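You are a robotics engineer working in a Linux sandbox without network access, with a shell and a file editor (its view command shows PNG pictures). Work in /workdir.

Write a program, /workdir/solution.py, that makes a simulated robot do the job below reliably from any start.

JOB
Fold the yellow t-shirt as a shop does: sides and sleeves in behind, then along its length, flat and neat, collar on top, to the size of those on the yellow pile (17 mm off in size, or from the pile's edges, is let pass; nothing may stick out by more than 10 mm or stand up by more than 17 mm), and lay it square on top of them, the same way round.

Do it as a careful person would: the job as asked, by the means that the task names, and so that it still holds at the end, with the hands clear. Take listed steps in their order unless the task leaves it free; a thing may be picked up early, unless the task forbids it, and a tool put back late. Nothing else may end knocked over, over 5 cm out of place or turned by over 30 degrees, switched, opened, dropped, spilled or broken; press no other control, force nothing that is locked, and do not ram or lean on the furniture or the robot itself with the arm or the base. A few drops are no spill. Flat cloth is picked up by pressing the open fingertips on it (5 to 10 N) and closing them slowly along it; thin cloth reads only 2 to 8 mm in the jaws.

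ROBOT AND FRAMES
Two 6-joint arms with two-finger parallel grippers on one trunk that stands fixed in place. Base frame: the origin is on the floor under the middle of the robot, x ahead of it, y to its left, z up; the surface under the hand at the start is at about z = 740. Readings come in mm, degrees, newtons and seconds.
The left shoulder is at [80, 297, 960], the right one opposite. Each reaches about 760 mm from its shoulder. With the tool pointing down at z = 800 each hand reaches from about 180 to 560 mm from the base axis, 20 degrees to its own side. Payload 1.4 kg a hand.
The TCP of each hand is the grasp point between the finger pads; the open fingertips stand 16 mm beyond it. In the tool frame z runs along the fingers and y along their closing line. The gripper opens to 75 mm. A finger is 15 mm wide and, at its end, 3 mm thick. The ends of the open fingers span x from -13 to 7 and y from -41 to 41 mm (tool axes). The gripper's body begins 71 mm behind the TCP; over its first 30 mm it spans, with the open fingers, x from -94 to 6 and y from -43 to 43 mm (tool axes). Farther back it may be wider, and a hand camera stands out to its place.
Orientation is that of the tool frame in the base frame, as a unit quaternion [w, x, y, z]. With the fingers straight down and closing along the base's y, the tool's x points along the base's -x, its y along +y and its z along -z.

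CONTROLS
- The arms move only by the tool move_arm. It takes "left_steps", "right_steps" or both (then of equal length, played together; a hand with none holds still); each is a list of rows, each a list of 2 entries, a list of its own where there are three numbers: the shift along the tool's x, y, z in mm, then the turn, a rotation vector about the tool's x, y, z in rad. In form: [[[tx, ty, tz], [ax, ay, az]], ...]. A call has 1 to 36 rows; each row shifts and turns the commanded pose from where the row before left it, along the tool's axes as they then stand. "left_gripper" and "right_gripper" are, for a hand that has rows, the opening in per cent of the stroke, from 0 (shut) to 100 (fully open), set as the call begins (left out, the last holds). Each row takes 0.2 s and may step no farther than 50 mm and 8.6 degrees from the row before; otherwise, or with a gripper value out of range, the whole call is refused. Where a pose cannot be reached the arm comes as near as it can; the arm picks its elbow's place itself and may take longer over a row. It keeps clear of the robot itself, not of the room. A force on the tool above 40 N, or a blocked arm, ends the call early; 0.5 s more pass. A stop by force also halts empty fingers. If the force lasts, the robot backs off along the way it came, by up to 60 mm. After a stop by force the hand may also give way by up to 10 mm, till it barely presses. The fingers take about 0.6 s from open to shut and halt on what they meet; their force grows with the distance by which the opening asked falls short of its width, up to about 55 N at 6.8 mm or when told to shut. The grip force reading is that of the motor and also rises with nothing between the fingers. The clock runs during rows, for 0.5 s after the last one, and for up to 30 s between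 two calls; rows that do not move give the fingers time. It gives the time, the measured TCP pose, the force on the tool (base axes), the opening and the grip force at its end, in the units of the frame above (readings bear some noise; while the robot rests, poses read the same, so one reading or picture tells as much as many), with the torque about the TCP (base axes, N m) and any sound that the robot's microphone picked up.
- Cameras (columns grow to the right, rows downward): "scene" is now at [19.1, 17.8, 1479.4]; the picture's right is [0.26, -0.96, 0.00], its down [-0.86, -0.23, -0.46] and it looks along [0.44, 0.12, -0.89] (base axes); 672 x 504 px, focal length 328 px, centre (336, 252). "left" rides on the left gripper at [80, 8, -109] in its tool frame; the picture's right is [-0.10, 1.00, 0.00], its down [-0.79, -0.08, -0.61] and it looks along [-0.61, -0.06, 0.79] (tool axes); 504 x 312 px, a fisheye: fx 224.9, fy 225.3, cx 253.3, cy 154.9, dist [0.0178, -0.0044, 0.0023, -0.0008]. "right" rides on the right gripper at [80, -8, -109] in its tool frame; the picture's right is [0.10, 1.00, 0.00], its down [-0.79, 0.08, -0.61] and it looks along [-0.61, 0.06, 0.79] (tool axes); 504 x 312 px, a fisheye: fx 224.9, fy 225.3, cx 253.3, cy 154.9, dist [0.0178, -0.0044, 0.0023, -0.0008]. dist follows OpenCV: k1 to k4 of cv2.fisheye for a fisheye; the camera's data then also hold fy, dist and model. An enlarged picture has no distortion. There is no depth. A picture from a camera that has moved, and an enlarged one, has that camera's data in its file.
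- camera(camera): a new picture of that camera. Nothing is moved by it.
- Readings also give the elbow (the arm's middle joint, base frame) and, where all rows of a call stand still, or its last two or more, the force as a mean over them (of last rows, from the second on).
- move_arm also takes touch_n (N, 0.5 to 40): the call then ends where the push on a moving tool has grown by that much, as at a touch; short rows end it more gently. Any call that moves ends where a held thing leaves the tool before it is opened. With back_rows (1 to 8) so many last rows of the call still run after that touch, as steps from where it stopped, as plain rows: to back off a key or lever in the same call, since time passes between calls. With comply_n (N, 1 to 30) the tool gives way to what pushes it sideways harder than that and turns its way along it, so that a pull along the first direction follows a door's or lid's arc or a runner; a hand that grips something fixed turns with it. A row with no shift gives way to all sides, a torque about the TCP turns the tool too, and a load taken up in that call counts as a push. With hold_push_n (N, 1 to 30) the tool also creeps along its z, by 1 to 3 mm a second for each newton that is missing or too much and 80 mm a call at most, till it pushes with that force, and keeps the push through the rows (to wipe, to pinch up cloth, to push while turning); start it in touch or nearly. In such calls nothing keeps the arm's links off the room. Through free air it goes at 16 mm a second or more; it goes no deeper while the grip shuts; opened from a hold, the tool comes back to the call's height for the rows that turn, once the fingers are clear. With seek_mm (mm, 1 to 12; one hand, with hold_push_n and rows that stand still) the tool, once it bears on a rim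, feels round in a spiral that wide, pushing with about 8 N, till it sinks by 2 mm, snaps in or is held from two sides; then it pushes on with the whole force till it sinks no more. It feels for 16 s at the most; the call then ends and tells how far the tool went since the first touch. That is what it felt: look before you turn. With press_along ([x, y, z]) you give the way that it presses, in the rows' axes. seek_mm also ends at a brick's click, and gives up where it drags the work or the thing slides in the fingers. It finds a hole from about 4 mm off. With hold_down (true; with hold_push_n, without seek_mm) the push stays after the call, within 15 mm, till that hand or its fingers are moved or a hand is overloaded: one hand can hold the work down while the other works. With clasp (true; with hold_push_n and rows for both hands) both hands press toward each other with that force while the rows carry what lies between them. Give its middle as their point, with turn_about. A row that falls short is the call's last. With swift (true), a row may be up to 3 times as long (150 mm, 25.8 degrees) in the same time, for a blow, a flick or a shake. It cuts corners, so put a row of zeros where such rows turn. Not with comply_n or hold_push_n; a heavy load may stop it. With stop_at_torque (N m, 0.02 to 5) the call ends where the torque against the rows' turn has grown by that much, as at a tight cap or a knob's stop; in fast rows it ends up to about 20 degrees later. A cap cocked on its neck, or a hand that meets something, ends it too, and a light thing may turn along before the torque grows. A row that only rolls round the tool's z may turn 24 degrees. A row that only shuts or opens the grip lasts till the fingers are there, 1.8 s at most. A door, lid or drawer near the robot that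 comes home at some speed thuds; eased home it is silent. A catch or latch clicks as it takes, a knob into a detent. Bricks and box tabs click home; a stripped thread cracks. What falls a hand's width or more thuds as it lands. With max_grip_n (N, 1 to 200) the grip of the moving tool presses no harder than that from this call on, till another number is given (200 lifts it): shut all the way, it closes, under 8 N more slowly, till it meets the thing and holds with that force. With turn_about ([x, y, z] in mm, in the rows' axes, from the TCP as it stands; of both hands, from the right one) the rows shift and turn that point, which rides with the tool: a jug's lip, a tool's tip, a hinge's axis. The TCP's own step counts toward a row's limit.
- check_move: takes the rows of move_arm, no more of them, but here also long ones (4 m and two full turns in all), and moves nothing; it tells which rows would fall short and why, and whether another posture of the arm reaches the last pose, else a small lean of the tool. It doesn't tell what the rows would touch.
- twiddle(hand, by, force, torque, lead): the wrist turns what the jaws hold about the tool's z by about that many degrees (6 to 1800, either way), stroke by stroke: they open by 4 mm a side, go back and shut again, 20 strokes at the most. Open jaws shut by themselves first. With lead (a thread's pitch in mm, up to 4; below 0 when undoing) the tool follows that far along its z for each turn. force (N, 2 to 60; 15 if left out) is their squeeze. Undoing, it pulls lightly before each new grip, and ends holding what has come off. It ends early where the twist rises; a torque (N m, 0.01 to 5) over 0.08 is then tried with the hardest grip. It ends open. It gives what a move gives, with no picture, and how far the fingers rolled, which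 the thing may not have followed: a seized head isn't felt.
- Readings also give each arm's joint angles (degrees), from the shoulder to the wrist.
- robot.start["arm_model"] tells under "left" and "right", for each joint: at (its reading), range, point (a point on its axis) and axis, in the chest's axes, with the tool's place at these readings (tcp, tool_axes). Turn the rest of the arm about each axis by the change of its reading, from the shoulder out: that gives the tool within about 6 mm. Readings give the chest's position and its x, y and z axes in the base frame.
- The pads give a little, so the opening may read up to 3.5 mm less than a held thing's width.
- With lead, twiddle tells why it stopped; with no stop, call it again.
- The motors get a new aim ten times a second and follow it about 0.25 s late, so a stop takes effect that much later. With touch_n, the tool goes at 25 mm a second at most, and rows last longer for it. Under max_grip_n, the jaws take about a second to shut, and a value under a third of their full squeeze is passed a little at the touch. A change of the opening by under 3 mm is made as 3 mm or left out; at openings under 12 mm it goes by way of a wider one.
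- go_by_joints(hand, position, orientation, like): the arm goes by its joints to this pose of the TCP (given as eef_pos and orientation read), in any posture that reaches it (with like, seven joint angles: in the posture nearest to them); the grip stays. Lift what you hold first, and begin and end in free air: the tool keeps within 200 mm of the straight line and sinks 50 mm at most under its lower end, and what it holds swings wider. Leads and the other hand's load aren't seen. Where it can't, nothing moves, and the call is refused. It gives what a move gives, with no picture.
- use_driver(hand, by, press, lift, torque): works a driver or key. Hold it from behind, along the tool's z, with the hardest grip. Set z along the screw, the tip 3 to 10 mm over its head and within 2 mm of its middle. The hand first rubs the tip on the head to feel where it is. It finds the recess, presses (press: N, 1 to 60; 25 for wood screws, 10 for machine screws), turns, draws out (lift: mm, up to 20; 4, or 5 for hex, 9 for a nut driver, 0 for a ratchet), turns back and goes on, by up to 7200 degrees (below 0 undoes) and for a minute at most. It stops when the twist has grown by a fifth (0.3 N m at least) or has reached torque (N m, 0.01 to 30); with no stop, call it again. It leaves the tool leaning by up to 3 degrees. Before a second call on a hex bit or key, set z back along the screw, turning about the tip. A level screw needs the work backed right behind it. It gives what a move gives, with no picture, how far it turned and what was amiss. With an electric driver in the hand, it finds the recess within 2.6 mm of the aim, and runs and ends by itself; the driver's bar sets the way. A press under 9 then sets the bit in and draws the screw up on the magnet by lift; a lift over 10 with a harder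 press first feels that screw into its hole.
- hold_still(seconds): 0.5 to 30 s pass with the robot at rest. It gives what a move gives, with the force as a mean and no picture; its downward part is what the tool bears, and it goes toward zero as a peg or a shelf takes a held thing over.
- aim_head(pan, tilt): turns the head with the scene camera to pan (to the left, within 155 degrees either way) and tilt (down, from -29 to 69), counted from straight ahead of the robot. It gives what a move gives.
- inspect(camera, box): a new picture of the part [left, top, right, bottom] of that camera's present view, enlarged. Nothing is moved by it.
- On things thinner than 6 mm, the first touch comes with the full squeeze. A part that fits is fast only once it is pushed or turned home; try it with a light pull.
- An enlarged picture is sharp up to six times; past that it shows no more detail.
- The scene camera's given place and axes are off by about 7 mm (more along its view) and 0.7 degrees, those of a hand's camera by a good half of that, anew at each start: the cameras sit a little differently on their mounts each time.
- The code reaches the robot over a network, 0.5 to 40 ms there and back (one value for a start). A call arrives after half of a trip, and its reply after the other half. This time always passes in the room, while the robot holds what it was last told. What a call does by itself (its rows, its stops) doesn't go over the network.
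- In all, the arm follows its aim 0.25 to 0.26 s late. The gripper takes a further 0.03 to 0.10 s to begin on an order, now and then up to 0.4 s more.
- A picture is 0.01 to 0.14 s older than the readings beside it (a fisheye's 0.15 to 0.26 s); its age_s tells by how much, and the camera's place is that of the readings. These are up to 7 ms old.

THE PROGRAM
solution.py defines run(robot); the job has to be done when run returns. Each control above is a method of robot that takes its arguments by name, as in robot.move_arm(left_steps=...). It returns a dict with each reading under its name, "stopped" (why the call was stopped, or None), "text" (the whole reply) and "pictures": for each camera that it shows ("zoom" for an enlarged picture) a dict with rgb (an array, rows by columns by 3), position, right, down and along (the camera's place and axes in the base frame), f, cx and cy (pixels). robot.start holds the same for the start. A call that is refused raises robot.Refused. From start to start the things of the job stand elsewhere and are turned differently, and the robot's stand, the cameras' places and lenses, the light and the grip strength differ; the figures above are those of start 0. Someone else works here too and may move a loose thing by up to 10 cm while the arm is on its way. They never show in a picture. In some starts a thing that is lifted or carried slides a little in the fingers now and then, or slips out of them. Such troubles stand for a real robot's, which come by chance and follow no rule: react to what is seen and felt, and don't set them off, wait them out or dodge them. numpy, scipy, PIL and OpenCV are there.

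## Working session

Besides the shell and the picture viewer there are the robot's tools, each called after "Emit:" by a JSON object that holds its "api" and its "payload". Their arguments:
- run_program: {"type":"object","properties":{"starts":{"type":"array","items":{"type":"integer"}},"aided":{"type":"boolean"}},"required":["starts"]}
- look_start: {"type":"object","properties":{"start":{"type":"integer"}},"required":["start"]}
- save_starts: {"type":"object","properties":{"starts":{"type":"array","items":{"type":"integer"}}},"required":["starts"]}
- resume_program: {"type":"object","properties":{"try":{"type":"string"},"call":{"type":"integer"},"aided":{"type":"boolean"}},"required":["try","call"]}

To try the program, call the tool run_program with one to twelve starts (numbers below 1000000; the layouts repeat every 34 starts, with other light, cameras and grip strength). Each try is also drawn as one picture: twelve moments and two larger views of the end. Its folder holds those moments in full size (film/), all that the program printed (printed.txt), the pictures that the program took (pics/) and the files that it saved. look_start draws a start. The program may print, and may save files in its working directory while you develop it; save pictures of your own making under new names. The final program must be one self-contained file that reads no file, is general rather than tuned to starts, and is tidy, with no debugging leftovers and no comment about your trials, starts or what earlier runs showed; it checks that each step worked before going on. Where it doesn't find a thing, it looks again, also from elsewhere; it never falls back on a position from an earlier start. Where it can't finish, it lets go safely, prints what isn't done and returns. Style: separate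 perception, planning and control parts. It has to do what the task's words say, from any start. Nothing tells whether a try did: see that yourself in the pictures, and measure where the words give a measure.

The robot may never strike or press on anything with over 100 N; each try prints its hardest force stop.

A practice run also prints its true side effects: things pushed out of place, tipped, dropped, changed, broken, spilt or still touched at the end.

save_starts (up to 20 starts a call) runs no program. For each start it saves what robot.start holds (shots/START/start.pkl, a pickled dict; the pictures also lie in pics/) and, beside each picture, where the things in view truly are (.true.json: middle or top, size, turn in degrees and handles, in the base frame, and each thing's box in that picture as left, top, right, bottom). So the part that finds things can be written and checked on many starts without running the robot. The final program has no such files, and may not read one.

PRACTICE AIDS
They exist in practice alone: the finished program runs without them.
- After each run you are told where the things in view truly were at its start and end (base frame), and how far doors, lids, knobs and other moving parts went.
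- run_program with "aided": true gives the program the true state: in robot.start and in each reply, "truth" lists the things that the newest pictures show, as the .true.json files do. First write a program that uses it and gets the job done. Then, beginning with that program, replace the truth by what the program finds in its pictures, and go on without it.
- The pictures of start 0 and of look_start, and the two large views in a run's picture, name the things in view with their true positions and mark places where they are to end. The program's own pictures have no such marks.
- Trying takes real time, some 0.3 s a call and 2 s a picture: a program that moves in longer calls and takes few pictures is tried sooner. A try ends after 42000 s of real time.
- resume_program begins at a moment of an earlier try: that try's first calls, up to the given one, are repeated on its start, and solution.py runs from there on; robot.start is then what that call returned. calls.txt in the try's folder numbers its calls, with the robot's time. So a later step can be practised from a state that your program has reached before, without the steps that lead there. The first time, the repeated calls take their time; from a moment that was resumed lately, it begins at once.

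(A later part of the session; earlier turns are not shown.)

View /workdir/runs/018_start390/film.png

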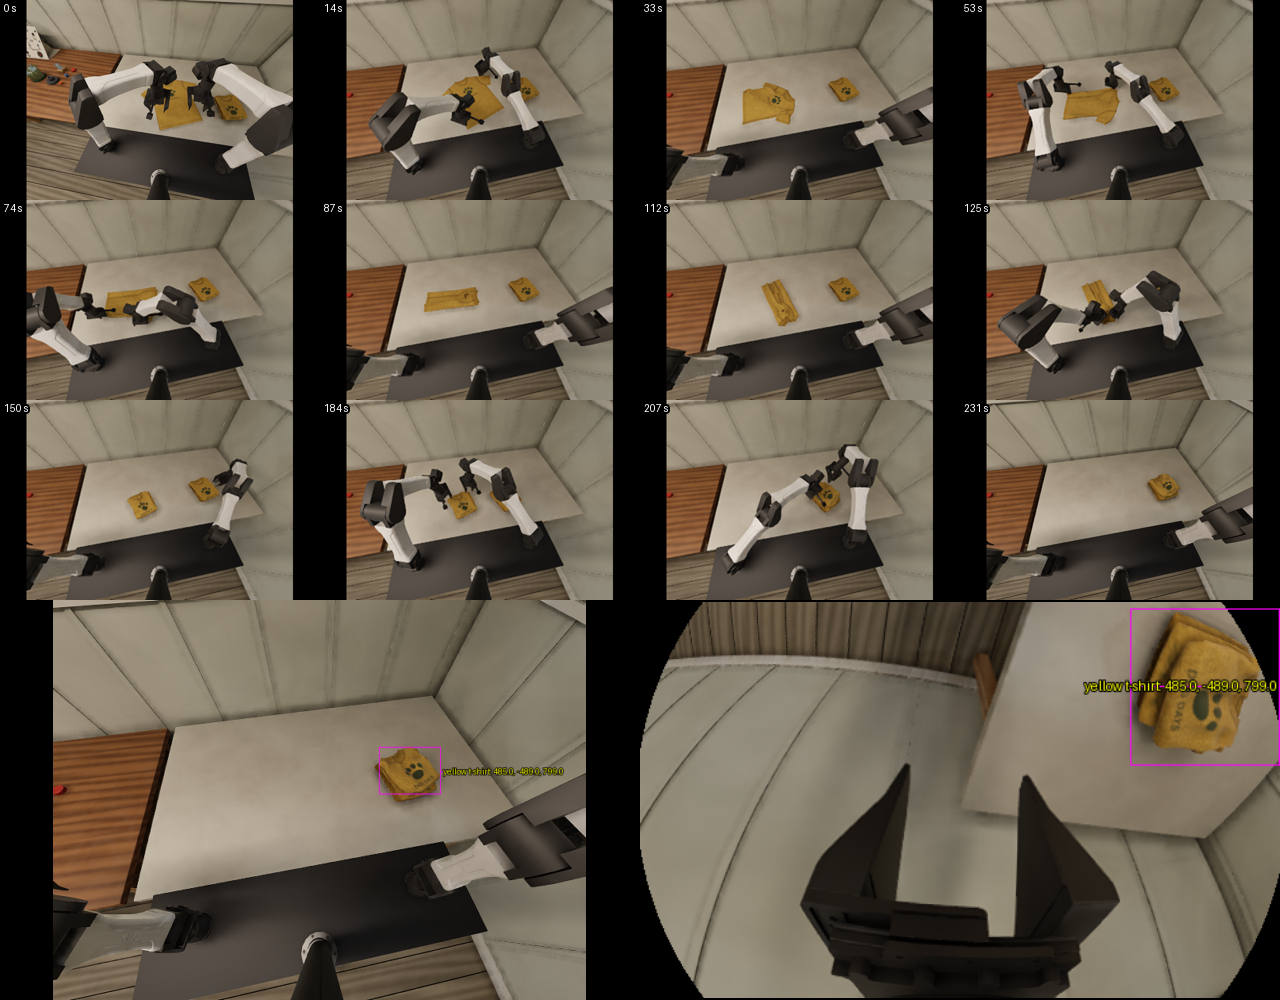

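```bash
cd /workdir; ls dev; wc -l dev/*.py | tail -70
```

```text
base.py
coll.pkl
ctl.py
ctl0.py
dbg.py
fake.py
fit1.py
fit2.py
fit3.py
fit4.py
fit5.py
fit6.py
fit7.py
fit8.py
fit9.py
head.py
job0.py
job1.py
job2.py
job3.py
job4.py
job5.py
kin.py
kin0.py
kin1.py
mk.sh
p10.py
p11.py
p12.py
p2.py
p3.py
p4.py
p5.py
p6.py
p7.py
p8.py
p9.py
p9a.py
per.py
per2.py
probe1.py
reach.py
t1.py
t10.py
t11.py
t12.py
t13.py
t14.py
t15.py
t16.py
t17.py
t18.py
t19.py
t2.py
t20.py
t21.py
t22.py
t23.py
t24.py
t25.py
t26.py
t3.py
t4.py
t5.py
t6.py
t7.py
t8.py
t9.py
tops.py
viz.py
zs.py
    49 dev/base.py
   280 dev/ctl.py
    78 dev/ctl0.py
    24 dev/dbg.py
    52 dev/fake.py
    25 dev/fit1.py
    26 dev/fit2.py
    22 dev/fit3.py
    14 dev/fit4.py
    21 dev/fit5.py
    30 dev/fit6.py
    23 dev/fit7.py
    18 dev/fit8.py
    22 dev/fit9.py
     9 dev/head.py
   124 dev/job0.py
   182 dev/job1.py
   264 dev/job2.py
    90 dev/job3.py
    90 dev/job4.py
    87 dev/job5.py
   192 dev/kin.py
   143 dev/kin0.py
   186 dev/kin1.py
    58 dev/p10.py
    73 dev/p11.py
    64 dev/p12.py
    21 dev/p2.py
    22 dev/p3.py
    23 dev/p4.py
   137 dev/p5.py
    41 dev/p6.py
    26 dev/p7.py
    38 dev/p8.py
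    51 dev/p9.py
    18 dev/p9a.py
   358 dev/per.py
    57 dev/per2.py
    20 dev/probe1.py
    17 dev/reach.py
    19 dev/t1.py
    16 dev/t10.py
    15 dev/t11.py
    16 dev/t12.py
    13 dev/t13.py
    16 dev/t14.py
    12 dev/t15.py
    18 dev/t16.py
    19 dev/t17.py
    15 dev/t18.py
    15 dev/t19.py
    21 dev/t2.py
    29 dev/t20.py
    29 dev/t21.py
    29 dev/t22.py
    28 dev/t23.py
    16 dev/t24.py
    16 dev/t25.py
    11 dev/t26.py
    19 dev/t3.py
    22 dev/t4.py
     8 dev/t5.py
    10 dev/t6.py
    26 dev/t7.py
     6 dev/t8.py
    11 dev/t9.py
    15 dev/tops.py
    54 dev/viz.py
    11 dev/zs.py
  3610 total
```

```bash
cd /workdir/dev; cat mk.sh; cat head.py; cat kin.py; cat ctl.py; cat dbg.py
```

```text
#!/bin/sh
cd /workdir/dev; cat head.py per.py kin.py ctl.py dbg.py "$@" > ../solution.py; python3 -m py_compile ../solution.py
import copy
from dataclasses import astuple, dataclass, replace

import cv2
import numpy as np
from scipy import ndimage
from scipy.optimize import least_squares
from scipy.spatial import cKDTree
from scipy.spatial.transform import Rotation as Rot

# ---------------------------------------------------------------- kinematics

HANDS = ("left", "right")
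OTHER = {"left": "right", "right": "left"}
UP = np.array([0.0, 0.0, 1.0])
TIP = np.array([-2.0, 0.0, 16.0])          # middle of the fingers' ends, tool axes
TIP_HALF_WIDTH = 8.0
PLATE = np.array([[-120.0, -415.0, 820.0], [163.0, 415.0, 882.0]])      # the slab that carries the arms
JOINT_LIMITS = np.radians([[-130, 130], [-60, 105], [34, 152], [-81, 81], [12, 168], [-112, 112]])
# Balls (link, x, y, z, radius) that hold an arm: upper arm, forearm, wrist and hand, each in its own axes.
ARM_BALLS = np.array([[0, 0, 0, 0, 50], [0, 65, 0, 2, 44], [0, 132, 0, 0, 50], [0, 201, 0, 0, 48], [0, 280, 0, 2, 60],
                      [1, 61, 0, 26, 46], [1, 31, 0, 58, 85], [1, 115, 0, 10, 40], [1, 162, 0, 0, 30],
                      [1, 211, 0, 18, 42], [1, 250, 0, -22, 39], [2, 14, 0, -2, 49], [2, 96, 0, 24, 35],
                      [3, 85, 0, -118, 18], [3, 40, 0, -115, 10], [3, -85, 53, -64, 15], [3, -85, -53, -64, 15],
                      [3, -46, 0, -159, 32], [3, -44, 0, -100, 35], [3, -15, 45, -48, 15], [3, -15, -45, -48, 15],
                      [3, -3, 30, 0, 10], [3, -3, -30, 0, 10]])
ARM_GAP = 38.0
JOINT_STEP = 0.25
# Balls (x, y, z, radius; tool axes) round the camera, the gripper's body and the wrist.
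HAND_BALLS = np.array([[80, 0, -109, 27], [40, 0, -115, 12], [-88, 37, -80, 10], [-88, -37, -80, 10],
                       [0, 37, -80, 10], [0, -37, -80, 10], [-44, 0, -140, 45], [-44, 0, -205, 52],
                       [-3, 25, 0, 24], [-3, -25, 0, 24]], float)


def turn_matrix(axis, angle):
    return cv2.Rodrigues(np.asarray(axis, float) * angle)[0]


def quaternion_matrix(q):
    return Rot.from_quat([q[1], q[2], q[3], q[0]]).as_matrix()


def cross(a, b):
    return a[..., [1, 2, 0]] * b[..., [2, 0, 1]] - a[..., [2, 0, 1]] * b[..., [1, 2, 0]]


def ball_gaps(a, b):
    return np.linalg.norm(a[:, None] - b[None], axis=2) - ARM_BALLS[:, 4, None] - ARM_BALLS[:, 4]


@dataclass
class Goal:
    """Where the fingertips are to be, and how the hand should stand (degrees).

    The jaws close across the heading. Lean points the fingers along the heading, tilt points them to its left.
    Slack 0 holds tilt and heading fast, slack 1 lets them yield to the reach; the lean always yields.
    """
    tip: np.ndarray
    heading: float
    lean: float = 0.0
    tilt: float = 0.0
    slack: float = 0.0
    floor: float = TABLE_Z

    def toward(self, other, share):
        return Goal(*(a + (b - a) * share for a, b in zip(astuple(self), astuple(other))))

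    def but(self, shift=(0, 0, 0), **changes):
        return replace(self, tip=self.tip + np.asarray(shift, float), **changes)


class Chain:
    """One arm's joints and links."""

    JOINTS = [0, 1, 3, 4, 5, 6]

    def __init__(self, start, hand):
        model = start["arm_model"][hand]
        chest_axes, chest = np.array(start["chest axes"]), np.array(start["chest position"])
        self.zero = np.radians(np.array(model["at"])[self.JOINTS])
        self.points = np.array(model["point"])[self.JOINTS] @ chest_axes + chest
        axes = np.array(model["axis"])[self.JOINTS] @ chest_axes
        self.axes = axes / np.linalg.norm(axes, axis=1, keepdims=True)
        self.tcp = np.array(start[hand + "_eef_pos"], float)
        self.tool = quaternion_matrix(start[hand + "_orientation"])
        self.shift, self.offsets = np.zeros(3), np.zeros(6)
        self.side = 1 if hand == "left" else -1
        self.caution = 0            # raised to keep farther from the joints' ends and from the other arm

    def forward(self, q, shift=0.0):
        """TCP, tool axes, and a point on and the axis of each joint."""
        turn, place, points, axes = np.eye(3), np.zeros(3) + shift, [], []
        for axis, point, angle in zip(self.axes, self.points, q - self.zero):
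            points.append(turn @ point + place)
            axes.append(turn @ axis)
            turn = turn @ turn_matrix(axis, angle)
            place = points[-1] - turn @ point
        return turn @ self.tcp + place, turn @ self.tool, np.array(points), np.array(axes)

    def tip(self, q):
        tcp, tool, _, _ = self.forward(q, self.shift)
        return tcp + tool @ TIP - UP * TIP_HALF_WIDTH * abs(tool[2, 0])

    def goal(self, q, near_heading):
        """The goal that this posture fulfils."""
        tool = self.forward(q)[1]
        heading = np.degrees(np.arctan2(-tool[0, 1], tool[1, 1]))
        heading = near_heading + (heading - near_heading + 180) % 360 - 180
        return Goal(self.tip(q), heading, np.degrees(np.arctan2(-tool[2, 0], -tool[2, 2])),
                    np.degrees(np.arcsin(tool[2, 1])))

    def balls(self, q):
        """Centres of the ARM_BALLS, as the robot itself reckons them."""
        tcp, tool, points, axes = self.forward(q - self.offsets)
        along = np.diff(points[1:5], axis=0)
        along /= np.linalg.norm(along, axis=1, keepdims=True)
        frames = np.r_[np.stack([along, np.tile(axes[1], (3, 1)), cross(along, axes[1])], -1), [tool]]
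        link = ARM_BALLS[:, 0]
        return np.r_[points[1:4], [tcp]][link] + np.einsum("kij,kj->ki", frames[link], ARM_BALLS[:, 1:4])

    def _errors(self, q, goal, other, before):
        """Weighted misses of the goal, of the joint limits and of the clearances, and their slopes."""
        tcp, tool, points, axes = self.forward(q, self.shift)
        ahead, left = np.r_[direction(goal.heading), 0], np.r_[direction(goal.heading + 90), 0]
        end = tcp + tool @ TIP
        misses = [(end - UP * TIP_HALF_WIDTH * abs(tool[2, 0]) - goal.tip) / 0.3]
        slopes = [cross(axes, end - points).T / 0.3]
        tilt, lean = np.radians(goal.tilt), np.radians(goal.lean)
        upright = UP * np.cos(tilt) - left * np.sin(tilt)
        beside = ahead * np.cos(lean) + upright * np.sin(lean)
        for axis, normal, give in ((tool[:, 1], upright, 0.7 + 14 * goal.slack), (tool[:, 1], ahead, 3 + 12 * goal.slack),
                                   (tool[:, 2], beside, 15)):
            misses.append([axis @ normal / np.radians(give)])
            slopes.append([cross(axes, axis) @ normal / np.radians(give)])
        beyond = q - self.offsets - np.clip(q - self.offsets, *(JOINT_LIMITS + self.caution * np.radians([3, -3])).T)
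        if before is not None:
            beyond += q - np.clip(q, before - JOINT_STEP, before + JOINT_STEP)
        misses.append(beyond / 0.005)
        slopes.append(np.diag(beyond != 0) / 0.005)
        centres = tcp + HAND_BALLS[:, :3] @ tool.T
        off_plate = centres - np.clip(centres, *PLATE)
        off_plate[~off_plate.any(1)] = (1e-3, 0, 0)
        span = np.linalg.norm(off_plate, axis=1)
        for centre, (_, _, z, radius), offset, gap in zip(centres, HAND_BALLS, off_plate, span):
            over_floor = centre[2] - goal.floor - radius - 10 if z < 0 else 0.0
            for room, way in ((over_floor, UP), (gap - radius - 20, offset / gap)):
                if room < 0:
                    misses.append([room])
                    slopes.append([cross(axes, centre - points) @ way])
        if other is not None:
            own = self.balls(q)
            gaps = ball_gaps(own, other) - 12 * self.caution
            for i in np.nonzero(gaps.min(1) < ARM_GAP)[0]:
                way = own[i] - other[gaps[i].argmin()]
                moving = np.arange(6) < (2, 3, 4, 6)[ARM_BALLS[i, 0]]
                misses.append([(gaps[i].min() - ARM_GAP) / 2])
                slopes.append([cross(axes, own[i] - points) @ way / np.linalg.norm(way) * moving / 2])
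        return np.concatenate(misses), np.vstack(slopes)

    def guess(self, goal):
        """A rough posture for the goal."""
        base = self.points[0]
        toward = bearing(goal.tip - base)
        roll = (goal.heading - toward + 180) % 360 - 180
        return np.radians([toward * np.sign(self.axes[0, 2]), 35, 95, 40, 90, np.clip(roll, -105, 105) * self.side])

    def solve(self, goal, q=None, other=None, before=None):
        """The posture that best meets the goal, and its miss (under 10 is good).

        It keeps clear of the other arm's balls, and within one row's step of the posture before.
        """
        q = self.guess(goal) if q is None else q
        misses, slopes = self._errors(q, goal, other, before)
        damping = 2.0
        for _ in range(60):
            step = -np.linalg.solve(slopes.T @ slopes + damping * np.eye(6), slopes.T @ misses)
            step *= min(1.0, 0.15 / (np.abs(step).max() + 1e-12))
            q = q + step
            misses, slopes = self._errors(q, goal, other, before)
            if np.abs(step).max() < 3e-4:
                break
            damping *= 1.18
        return q, float(misses @ misses)


def solve_both(chains, goals, postures, steady=False):
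    """Postures for the hands that have goals, clear of each other; the worst miss; and the gap between the arms."""
    before, postures, misses = postures if steady else {}, dict(postures), {}
    for hand, goal in goals.items():
        postures[hand], misses[hand] = chains[hand].solve(goal, postures.get(hand), None, before.get(hand))
    for _ in range(4):
        balls = {hand: chains[hand].balls(postures[hand]) for hand in HANDS}
        gap = ball_gaps(*balls.values()).min()
        if gap - 12 * chains["left"].caution > ARM_GAP - 4:
            break
        for hand, goal in goals.items():
            free = postures[hand]
            best, misses[hand] = chains[hand].solve(goal, free, balls[OTHER[hand]], before.get(hand))
            postures[hand] = best if len(goals) == 1 or _ > 0 or hand != next(iter(goals)) else (best + free) / 2
            balls[hand] = chains[hand].balls(postures[hand])
    return postures, max(misses.values()), float(ball_gaps(*balls.values()).min())

# ---------------------------------------------------------------- control

FRICTION = np.radians([0.33, 1.0, 1.15, 1.85, 1.2, 1.5])     # how far each joint trails its command
FINGER_POINT = np.array([5.5, 2.5, 16.0])                     # the finger's point as the hand camera sees it, jaws shut
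ROW_MM, ROW_RAD = 48.0, np.radians(8.3)
STROKE = 75.0


class Arm:
    """One arm: what it was told, what it reads, and what the pictures say about its true place."""

    def __init__(self, start, hand):
        self.hand, self.chain = hand, Chain(start, hand)
        # joint offsets (6), base shift (2), camera shift (3) and turn (3) on its mount
        self.errors = np.zeros(14)
        self.doubt = np.diag(np.r_[np.radians([0.9, 1.5, 1.5, 2.2, 1.6, 2.3]), 6, 6, 4, 4, 5, [0.006] * 3] ** 2)
        self.seen_at = None
        self.read(start)
        self.command, self.lead, self.goal = self.pose, np.zeros(6), self.chain.goal(self.q, 0.0)

    def read(self, reply):
        self.joints = np.radians(np.array(reply[self.hand + "_joint angles"])[Chain.JOINTS])
        self.pose = np.array(reply[self.hand + "_eef_pos"]), quaternion_matrix(reply[self.hand + "_orientation"])
        self.force = np.array(reply[self.hand + "_contact_force"])
        self.opening = reply[self.hand + "_opening"]

    @property
    def q(self):
        """The joints as they truly stand."""
        return self.joints + self.errors[:6]

    @property
    def tip(self):
        return self.chain.tip(self.q)

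    def friction(self, q):
        """The friction grows at the shoulder with the reach."""
        reach = np.linalg.norm((self.chain.tip(q) - self.chain.points[0])[:2])
        return FRICTION * np.r_[1, 1 + 0.0027 * max(reach - 200, 0), 1 + 0.0004 * max(reach - 200, 0), 1, 1, 1]

    def commands(self, postures):
        """Poses to command so that the joints, for all their friction, pass through these true postures."""
        now, lead, poses, told = self.q, self.lead, [], []
        for q in postures:
            way, band = q - now, self.friction(q)
            moves = np.abs(way) > np.radians(0.13)
            keeps = (lead * way > 0) & (np.abs(lead) > 0.6 * band) & (np.abs(lead) < 1.6 * band) & (len(postures) <= 4)
            lead = np.where(moves & ~keeps, np.sign(way) * band, lead)
            now = np.where(moves, q, now)
            told.append(now - self.errors[:6] + lead)
            poses.append(self.chain.forward(told[-1])[:2])
        return poses, told

    def halted(self):
        """A stop has made the measured pose the commanded one."""
        self.command, self.lead = self.pose, np.zeros(6)
        self.goal = replace(self.chain.goal(self.q, self.goal.heading), slack=self.goal.slack)

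    def _camera_at(self, camera, errors):
        """The hand camera's true pose if the arm had these errors."""
        read_tcp, read_tool, _, _ = self.chain.forward(self.joints)
        tcp, tool, _, _ = self.chain.forward(self.joints + errors[:6], np.r_[errors[6:8], 0])
        true = copy.copy(camera)
        true.position = tcp + tool @ (read_tool.T @ (camera.position - read_tcp) + errors[8:11])
        true.axes = tool @ Rot.from_rotvec(errors[11:]).as_matrix() @ read_tool.T @ camera.axes
        return true

    def true_camera(self, camera):
        return self._camera_at(camera, self.errors)

    def _slopes(self, measure):
        steps = np.diag(np.sqrt(np.diag(self.doubt)) * 0.01)
        here = measure(self.errors)
        return here, np.array([(measure(self.errors + s) - here) / s.sum() for s in steps]).T

    def _accept(self, errors, doubt):
        self.errors, self.doubt = errors, (doubt + doubt.T) / 2
        self.chain.shift, self.chain.offsets = np.r_[errors[6:8], 0], errors[:6]

    def learn_fingers(self, camera):
        """Where the camera sits on its mount, from where it sees the empty fingers' points."""
        for side in (-1, 1):
            point = (FINGER_POINT + (0, self.opening / 2, 0)) * (1, side, 1)

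            def pixel(errors):
                tcp, tool, _, _ = self.chain.forward(self.joints + errors[:6], np.r_[errors[6:8], 0])
                return self._camera_at(camera, errors).project(tcp + tool @ point)

            expected, slopes = self._slopes(pixel)
            seen = fingertip_pixel(camera, expected)
            spread = slopes @ self.doubt @ slopes.T + 1.5 ** 2 * np.eye(2)
            if seen is not None and (seen - expected) @ np.linalg.solve(spread, seen - expected) < 14:
                gain = self.doubt @ slopes.T @ np.linalg.inv(spread)
                self._accept(self.errors + gain @ (seen - expected), self.doubt - gain @ slopes @ self.doubt)

    def learn_touch(self, z):
        """The fingertips rest on something at height z."""
        def height(errors):
            return self.chain.tip(self.joints + errors[:6])[2:]

        expected, slopes = self._slopes(height)
        spread = slopes @ self.doubt @ slopes.T + 1.5 ** 2
        gain = self.doubt @ slopes.T / spread
        note(f"  {self.hand} touch: off {expected[0] - z:.1f} sd {np.sqrt(spread[0, 0]):.1f}")
        self._accept(self.errors + gain @ (z - expected), self.doubt - gain @ slopes @ self.doubt)

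    def learn_place(self, camera, grid, field, z=CLOTH_Z):
        """Where the arm truly is, from cloth edges that the scene camera has mapped. False if they don't match."""
        if self.seen_at is not None:
            moved = min(np.abs(self.joints - self.seen_at).max() / 0.4, 1.0)
            self.doubt[:6, :6] += np.eye(6) * np.radians(0.08 + 0.25 * moved) ** 2
        self.seen_at = self.joints
        pivot, true = self.tip, self.true_camera(camera)

        def move(errors):
            other = self._camera_at(camera, errors)
            turn = other.axes @ true.axes.T
            return np.r_[other.position - pivot - turn @ (true.position - pivot), Rot.from_matrix(turn).as_rotvec()]

        _, slopes = self._slopes(move)
        prior = slopes @ self.doubt @ slopes.T
        change, posterior, share, count = register(true, grid, field, prior, pivot, z)
        surprise = change @ np.linalg.solve(prior, change)
        note(f"  {self.hand} sees: change {change[:3].round(1)} {np.degrees(change[3:]).round(1)} share {share:.2f} n {count} surprise {surprise:.0f}")
        if share < 0.45 or count < 80 or surprise > 70:
            return False
        gain = self.doubt @ slopes.T @ np.linalg.inv(prior)
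        self._accept(self.errors + gain @ change, self.doubt - gain @ (prior - posterior) @ gain.T)
        return True


class Motion:
    """Moves both arms together along planned postures."""

    def __init__(self, robot):
        self.robot = robot
        self.arms = {hand: Arm(robot.start, hand) for hand in HANDS}
        self.chains = {hand: arm.chain for hand, arm in self.arms.items()}
        self.stopped, self.fell_short = None, False

    def _read(self, reply):
        for arm in self.arms.values():
            arm.read(reply)
        self.reply = reply

    def _call(self, rows, opening=None, **options):
        for hand in rows:
            options[hand + "_steps"] = rows[hand]
            if opening is not None:
                options[hand + "_gripper"] = 100 * opening / STROKE
        self._read(self.robot.move_arm(**options))
        self.stopped = self.reply["stopped"]
        if self.stopped:
            note(f"  STOP {self.stopped}")
            for hand in rows:
                self.arms[hand].halted()

    def _find_command(self, hands):
        """After a row fell short the commanded pose is unknown; a stop at the slightest push makes it the measured one."""
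        for way in (1, -1, 1):
            self._call({hand: [[(self.arms[hand].pose[1].T @ UP * way * 6).tolist(), [0, 0, 0]]] * 3 for hand in hands},
                       touch_n=0.5)
            if self.stopped:
                return
        for hand in hands:
            self.arms[hand].halted()

    def follow(self, postures, opening=None, rest=0):
        """Play lists of true postures, one a row; opening is in mm. Gives the reason if it ended early."""
        count = max(len(way) for way in postures.values()) + rest
        plans = {hand: self.arms[hand].commands(list(way) + [way[-1]] * (count - len(way))) for hand, way in postures.items()}
        rows, last = [], {hand: self.arms[hand].command for hand in plans}
        for i in range(count):
            steps = {hand: (poses[i][0] - last[hand][0], Rot.from_matrix(last[hand][1].T @ poses[i][1]).as_rotvec())
                     for hand, (poses, _) in plans.items()}
            parts = int(max(max(np.linalg.norm(s) / ROW_MM, np.linalg.norm(t) / ROW_RAD) for s, t in steps.values())) + 1
            for _ in range(parts):
                row = {}
                for hand, (shift, turn) in steps.items():
                    place, tool = last[hand]
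                    last[hand] = place + shift / parts, tool @ Rot.from_rotvec(turn / parts).as_matrix()
                    row[hand] = [(tool.T @ shift / parts).tolist(), (turn / parts).tolist()], last[hand], plans[hand][1][i]
                rows.append(row)
        for first in range(0, len(rows), 36):
            chunk = rows[first:first + 36]
            self._call({hand: [row[hand][0] for row in chunk] for hand in plans}, opening)
            reason = self.stopped or next((text for key, text in self.reply.items() if "hand out of reach" in key), None)
            self.fell_short = bool(reason and not self.stopped)
            if reason:
                if self.fell_short:
                    note(f"  SHORT {[k[:5] for k in self.reply if 'out of reach' in k]} {reason}")
                    self._find_command(plans)
                return reason
            for hand in plans:
                _, self.arms[hand].command, told = chunk[-1][hand]
                self.arms[hand].lead = told - self.arms[hand].joints
        return None

    def postures(self):
        return {hand: arm.q for hand, arm in self.arms.items()}

    def glide(self, route, step=25.0, opening=None, rest=0):
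        """Move the fingertips through a list of {hand: goal}, in straight lines of `step` mm a row."""
        rows, starts = [], {hand: self.arms[hand].goal for hand in route[0]}
        for ends in route:
            length = max(max(np.linalg.norm(ends[h].tip - starts[h].tip) / step,
                             np.abs(np.subtract(astuple(ends[h])[1:4], astuple(starts[h])[1:4])).max() / 6) for h in ends)
            count = max(1, int(np.ceil(length - 0.05)))
            rows += [{h: starts[h].toward(ends[h], i / count) for h in ends} for i in range(1, count + 1)]
            starts = ends
        for caution in range(3):
            postures, now, worst = {hand: [] for hand in starts}, self.postures(), (0,)
            for chain in self.chains.values():
                chain.caution = caution
            for row in rows:
                now, miss, gap = solve_both(self.chains, row, now, steady=True)
                for hand in row:
                    postures[hand].append(now[hand])
                if miss > worst[0]: worst = (miss, gap, " ".join(f"{h[0]} {row[h].tip.round()} q {np.degrees(now[h]).round()}" for h in row))
            if worst[0] > 15: note("  hard goal miss %.0f gap %.0f %s" % worst)
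            for hand, goal in starts.items():
                self.arms[hand].goal = goal
            reason = self.follow(postures, opening, rest)
            if not (reason and self.fell_short):
                break
            rows = rows[np.argmin([sum(np.linalg.norm(g.tip - self.arms[h].tip) for h, g in row.items()) for row in rows]):]
        for chain in self.chains.values():
            chain.caution = 0
        return reason

    def clearance(self, postures):
        """The least gap between the two arms in these postures."""
        return ball_gaps(*(arm.chain.balls(postures.get(hand, arm.q)) for hand, arm in self.arms.items())).min()

    def travel(self, goals, opening=None):
        """Swing to the goals together, or one arm after the other where that keeps them farther apart."""
        ends, _, _ = solve_both(self.chains, goals, {h: q for h, q in self.postures().items() if h not in goals})

        def gap(order):
            at, least = {}, 40.0
            for hands in order:
                for share in np.linspace(0.1, 1, 10):
                    at.update({h: self.arms[h].q + share * (ends[h] - self.arms[h].q) for h in hands})
                    least = min(least, self.clearance(at))
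            return least - 5 * len(order)

        order = max([[tuple(goals)]] + ([[("left",), ("right",)], [("right",), ("left",)]] if len(goals) > 1 else []), key=gap)
        if gap(order) < 25: note(f"  travel {order} gap {gap(order):.0f}")
        for hands in order:
            reason = self.swing({hand: ends[hand] for hand in hands}, opening)
            if reason:
                return reason
            for hand in hands:
                self.arms[hand].goal = goals[hand]
        return None

    def swing(self, ends, opening=None, clear=850.0):
        """Go by the joints to these postures, with the empty fingertips kept high on the way."""
        count = 2
        for hand, end in ends.items():
            arm = self.arms[hand]
            poses = [arm.chain.forward(q)[:2] for q in np.linspace(arm.q, end, 9)]
            count = max(count, *(8 * max(np.linalg.norm(b[0] - a[0]) / 40, Rot.from_matrix(a[1].T @ b[1]).magnitude() / 0.125)
                                 for a, b in zip(poses, poses[1:])))
        count, postures = int(np.ceil(count)), {}
        for hand, end in ends.items():
            arm, way = self.arms[hand], []
            heights = arm.tip[2], arm.chain.tip(end)[2]
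            for i, q in enumerate(np.linspace(arm.q, end, count + 1)[1:-1], 1):
                goal = arm.chain.goal(q, 0.0)
                height = min(clear, heights[0] + 25 * i, heights[1] + 25 * (count - i))
                way.append(arm.chain.solve(goal.but(UP * max(height - goal.tip[2], 0), slack=0.3), q)[0])
            postures[hand] = way + [end]
        return self.follow(postures, opening)

    def grip(self, hands, opening, **options):
        """Set the jaws and leave the arms as they are."""
        self._call({hand: [[[0, 0, 0], [0, 0, 0]]] for hand in hands}, opening, **options)
        return self.stopped

import os, time, pickle, json
_T0 = time.time()
START = int(os.getcwd().split("start")[-1].split("_")[0]) if "start" in os.path.basename(os.getcwd()) else 0
VAR = START // 34
np.set_printoptions(precision=1, suppress=True, linewidth=170)
def note(text):
    with open("log.txt", "a") as f: f.write(text + "\n")
def state(m, tag, hands=("left", "right")):
    s = f"[{tag}] t={m.reply['t']:.1f} real={time.time()-_T0:.0f} gap={m.clearance({}):.0f}"
    for h in hands:
        a = m.arms[h]; g = a.chain.goal(a.q, a.goal.heading)
        s += f"\n    {h[0]} tip={a.tip.round(1)} e={(a.tip-a.goal.tip).round(1)} h/l/t={g.heading:.0f}/{g.lean:.0f}/{g.tilt:.0f} F={a.force} o={a.opening}"
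    note(s)
def keep(name, view, frame, polys=(), z=745, u=(-60, 500), v=(-280, 280)):
    U, V = np.meshgrid(np.arange(u[1], u[0], -1.0), np.arange(v[1], v[0], -1.0), indexing="ij")
    px = view.cameras[-1].project(np.dstack([frame.at(U, V), np.full(U.shape, z)])).astype(np.float32)
    im = cv2.remap(view.cameras[-1].rgb, px[..., 0], px[..., 1], cv2.INTER_LINEAR)
    for poly in polys:
        l = frame.local(poly)
        for a, b in zip(l, np.roll(l, -1, 0)):
            for p in np.linspace(a, b, max(2, int(np.linalg.norm(a - b) / 6))): cv2.circle(im, (int(round(v[1] - p[1])), int(round(u[1] - p[0]))), 1, (0, 0, 255), -1)
    cv2.imwrite(f"top_{name}.png", im[..., ::-1])
def rect(frame, u0, u1, half=94.5): return frame.at(np.array([u0, u0, u1, u1], float), np.array([half, -half, -half, half]))
```

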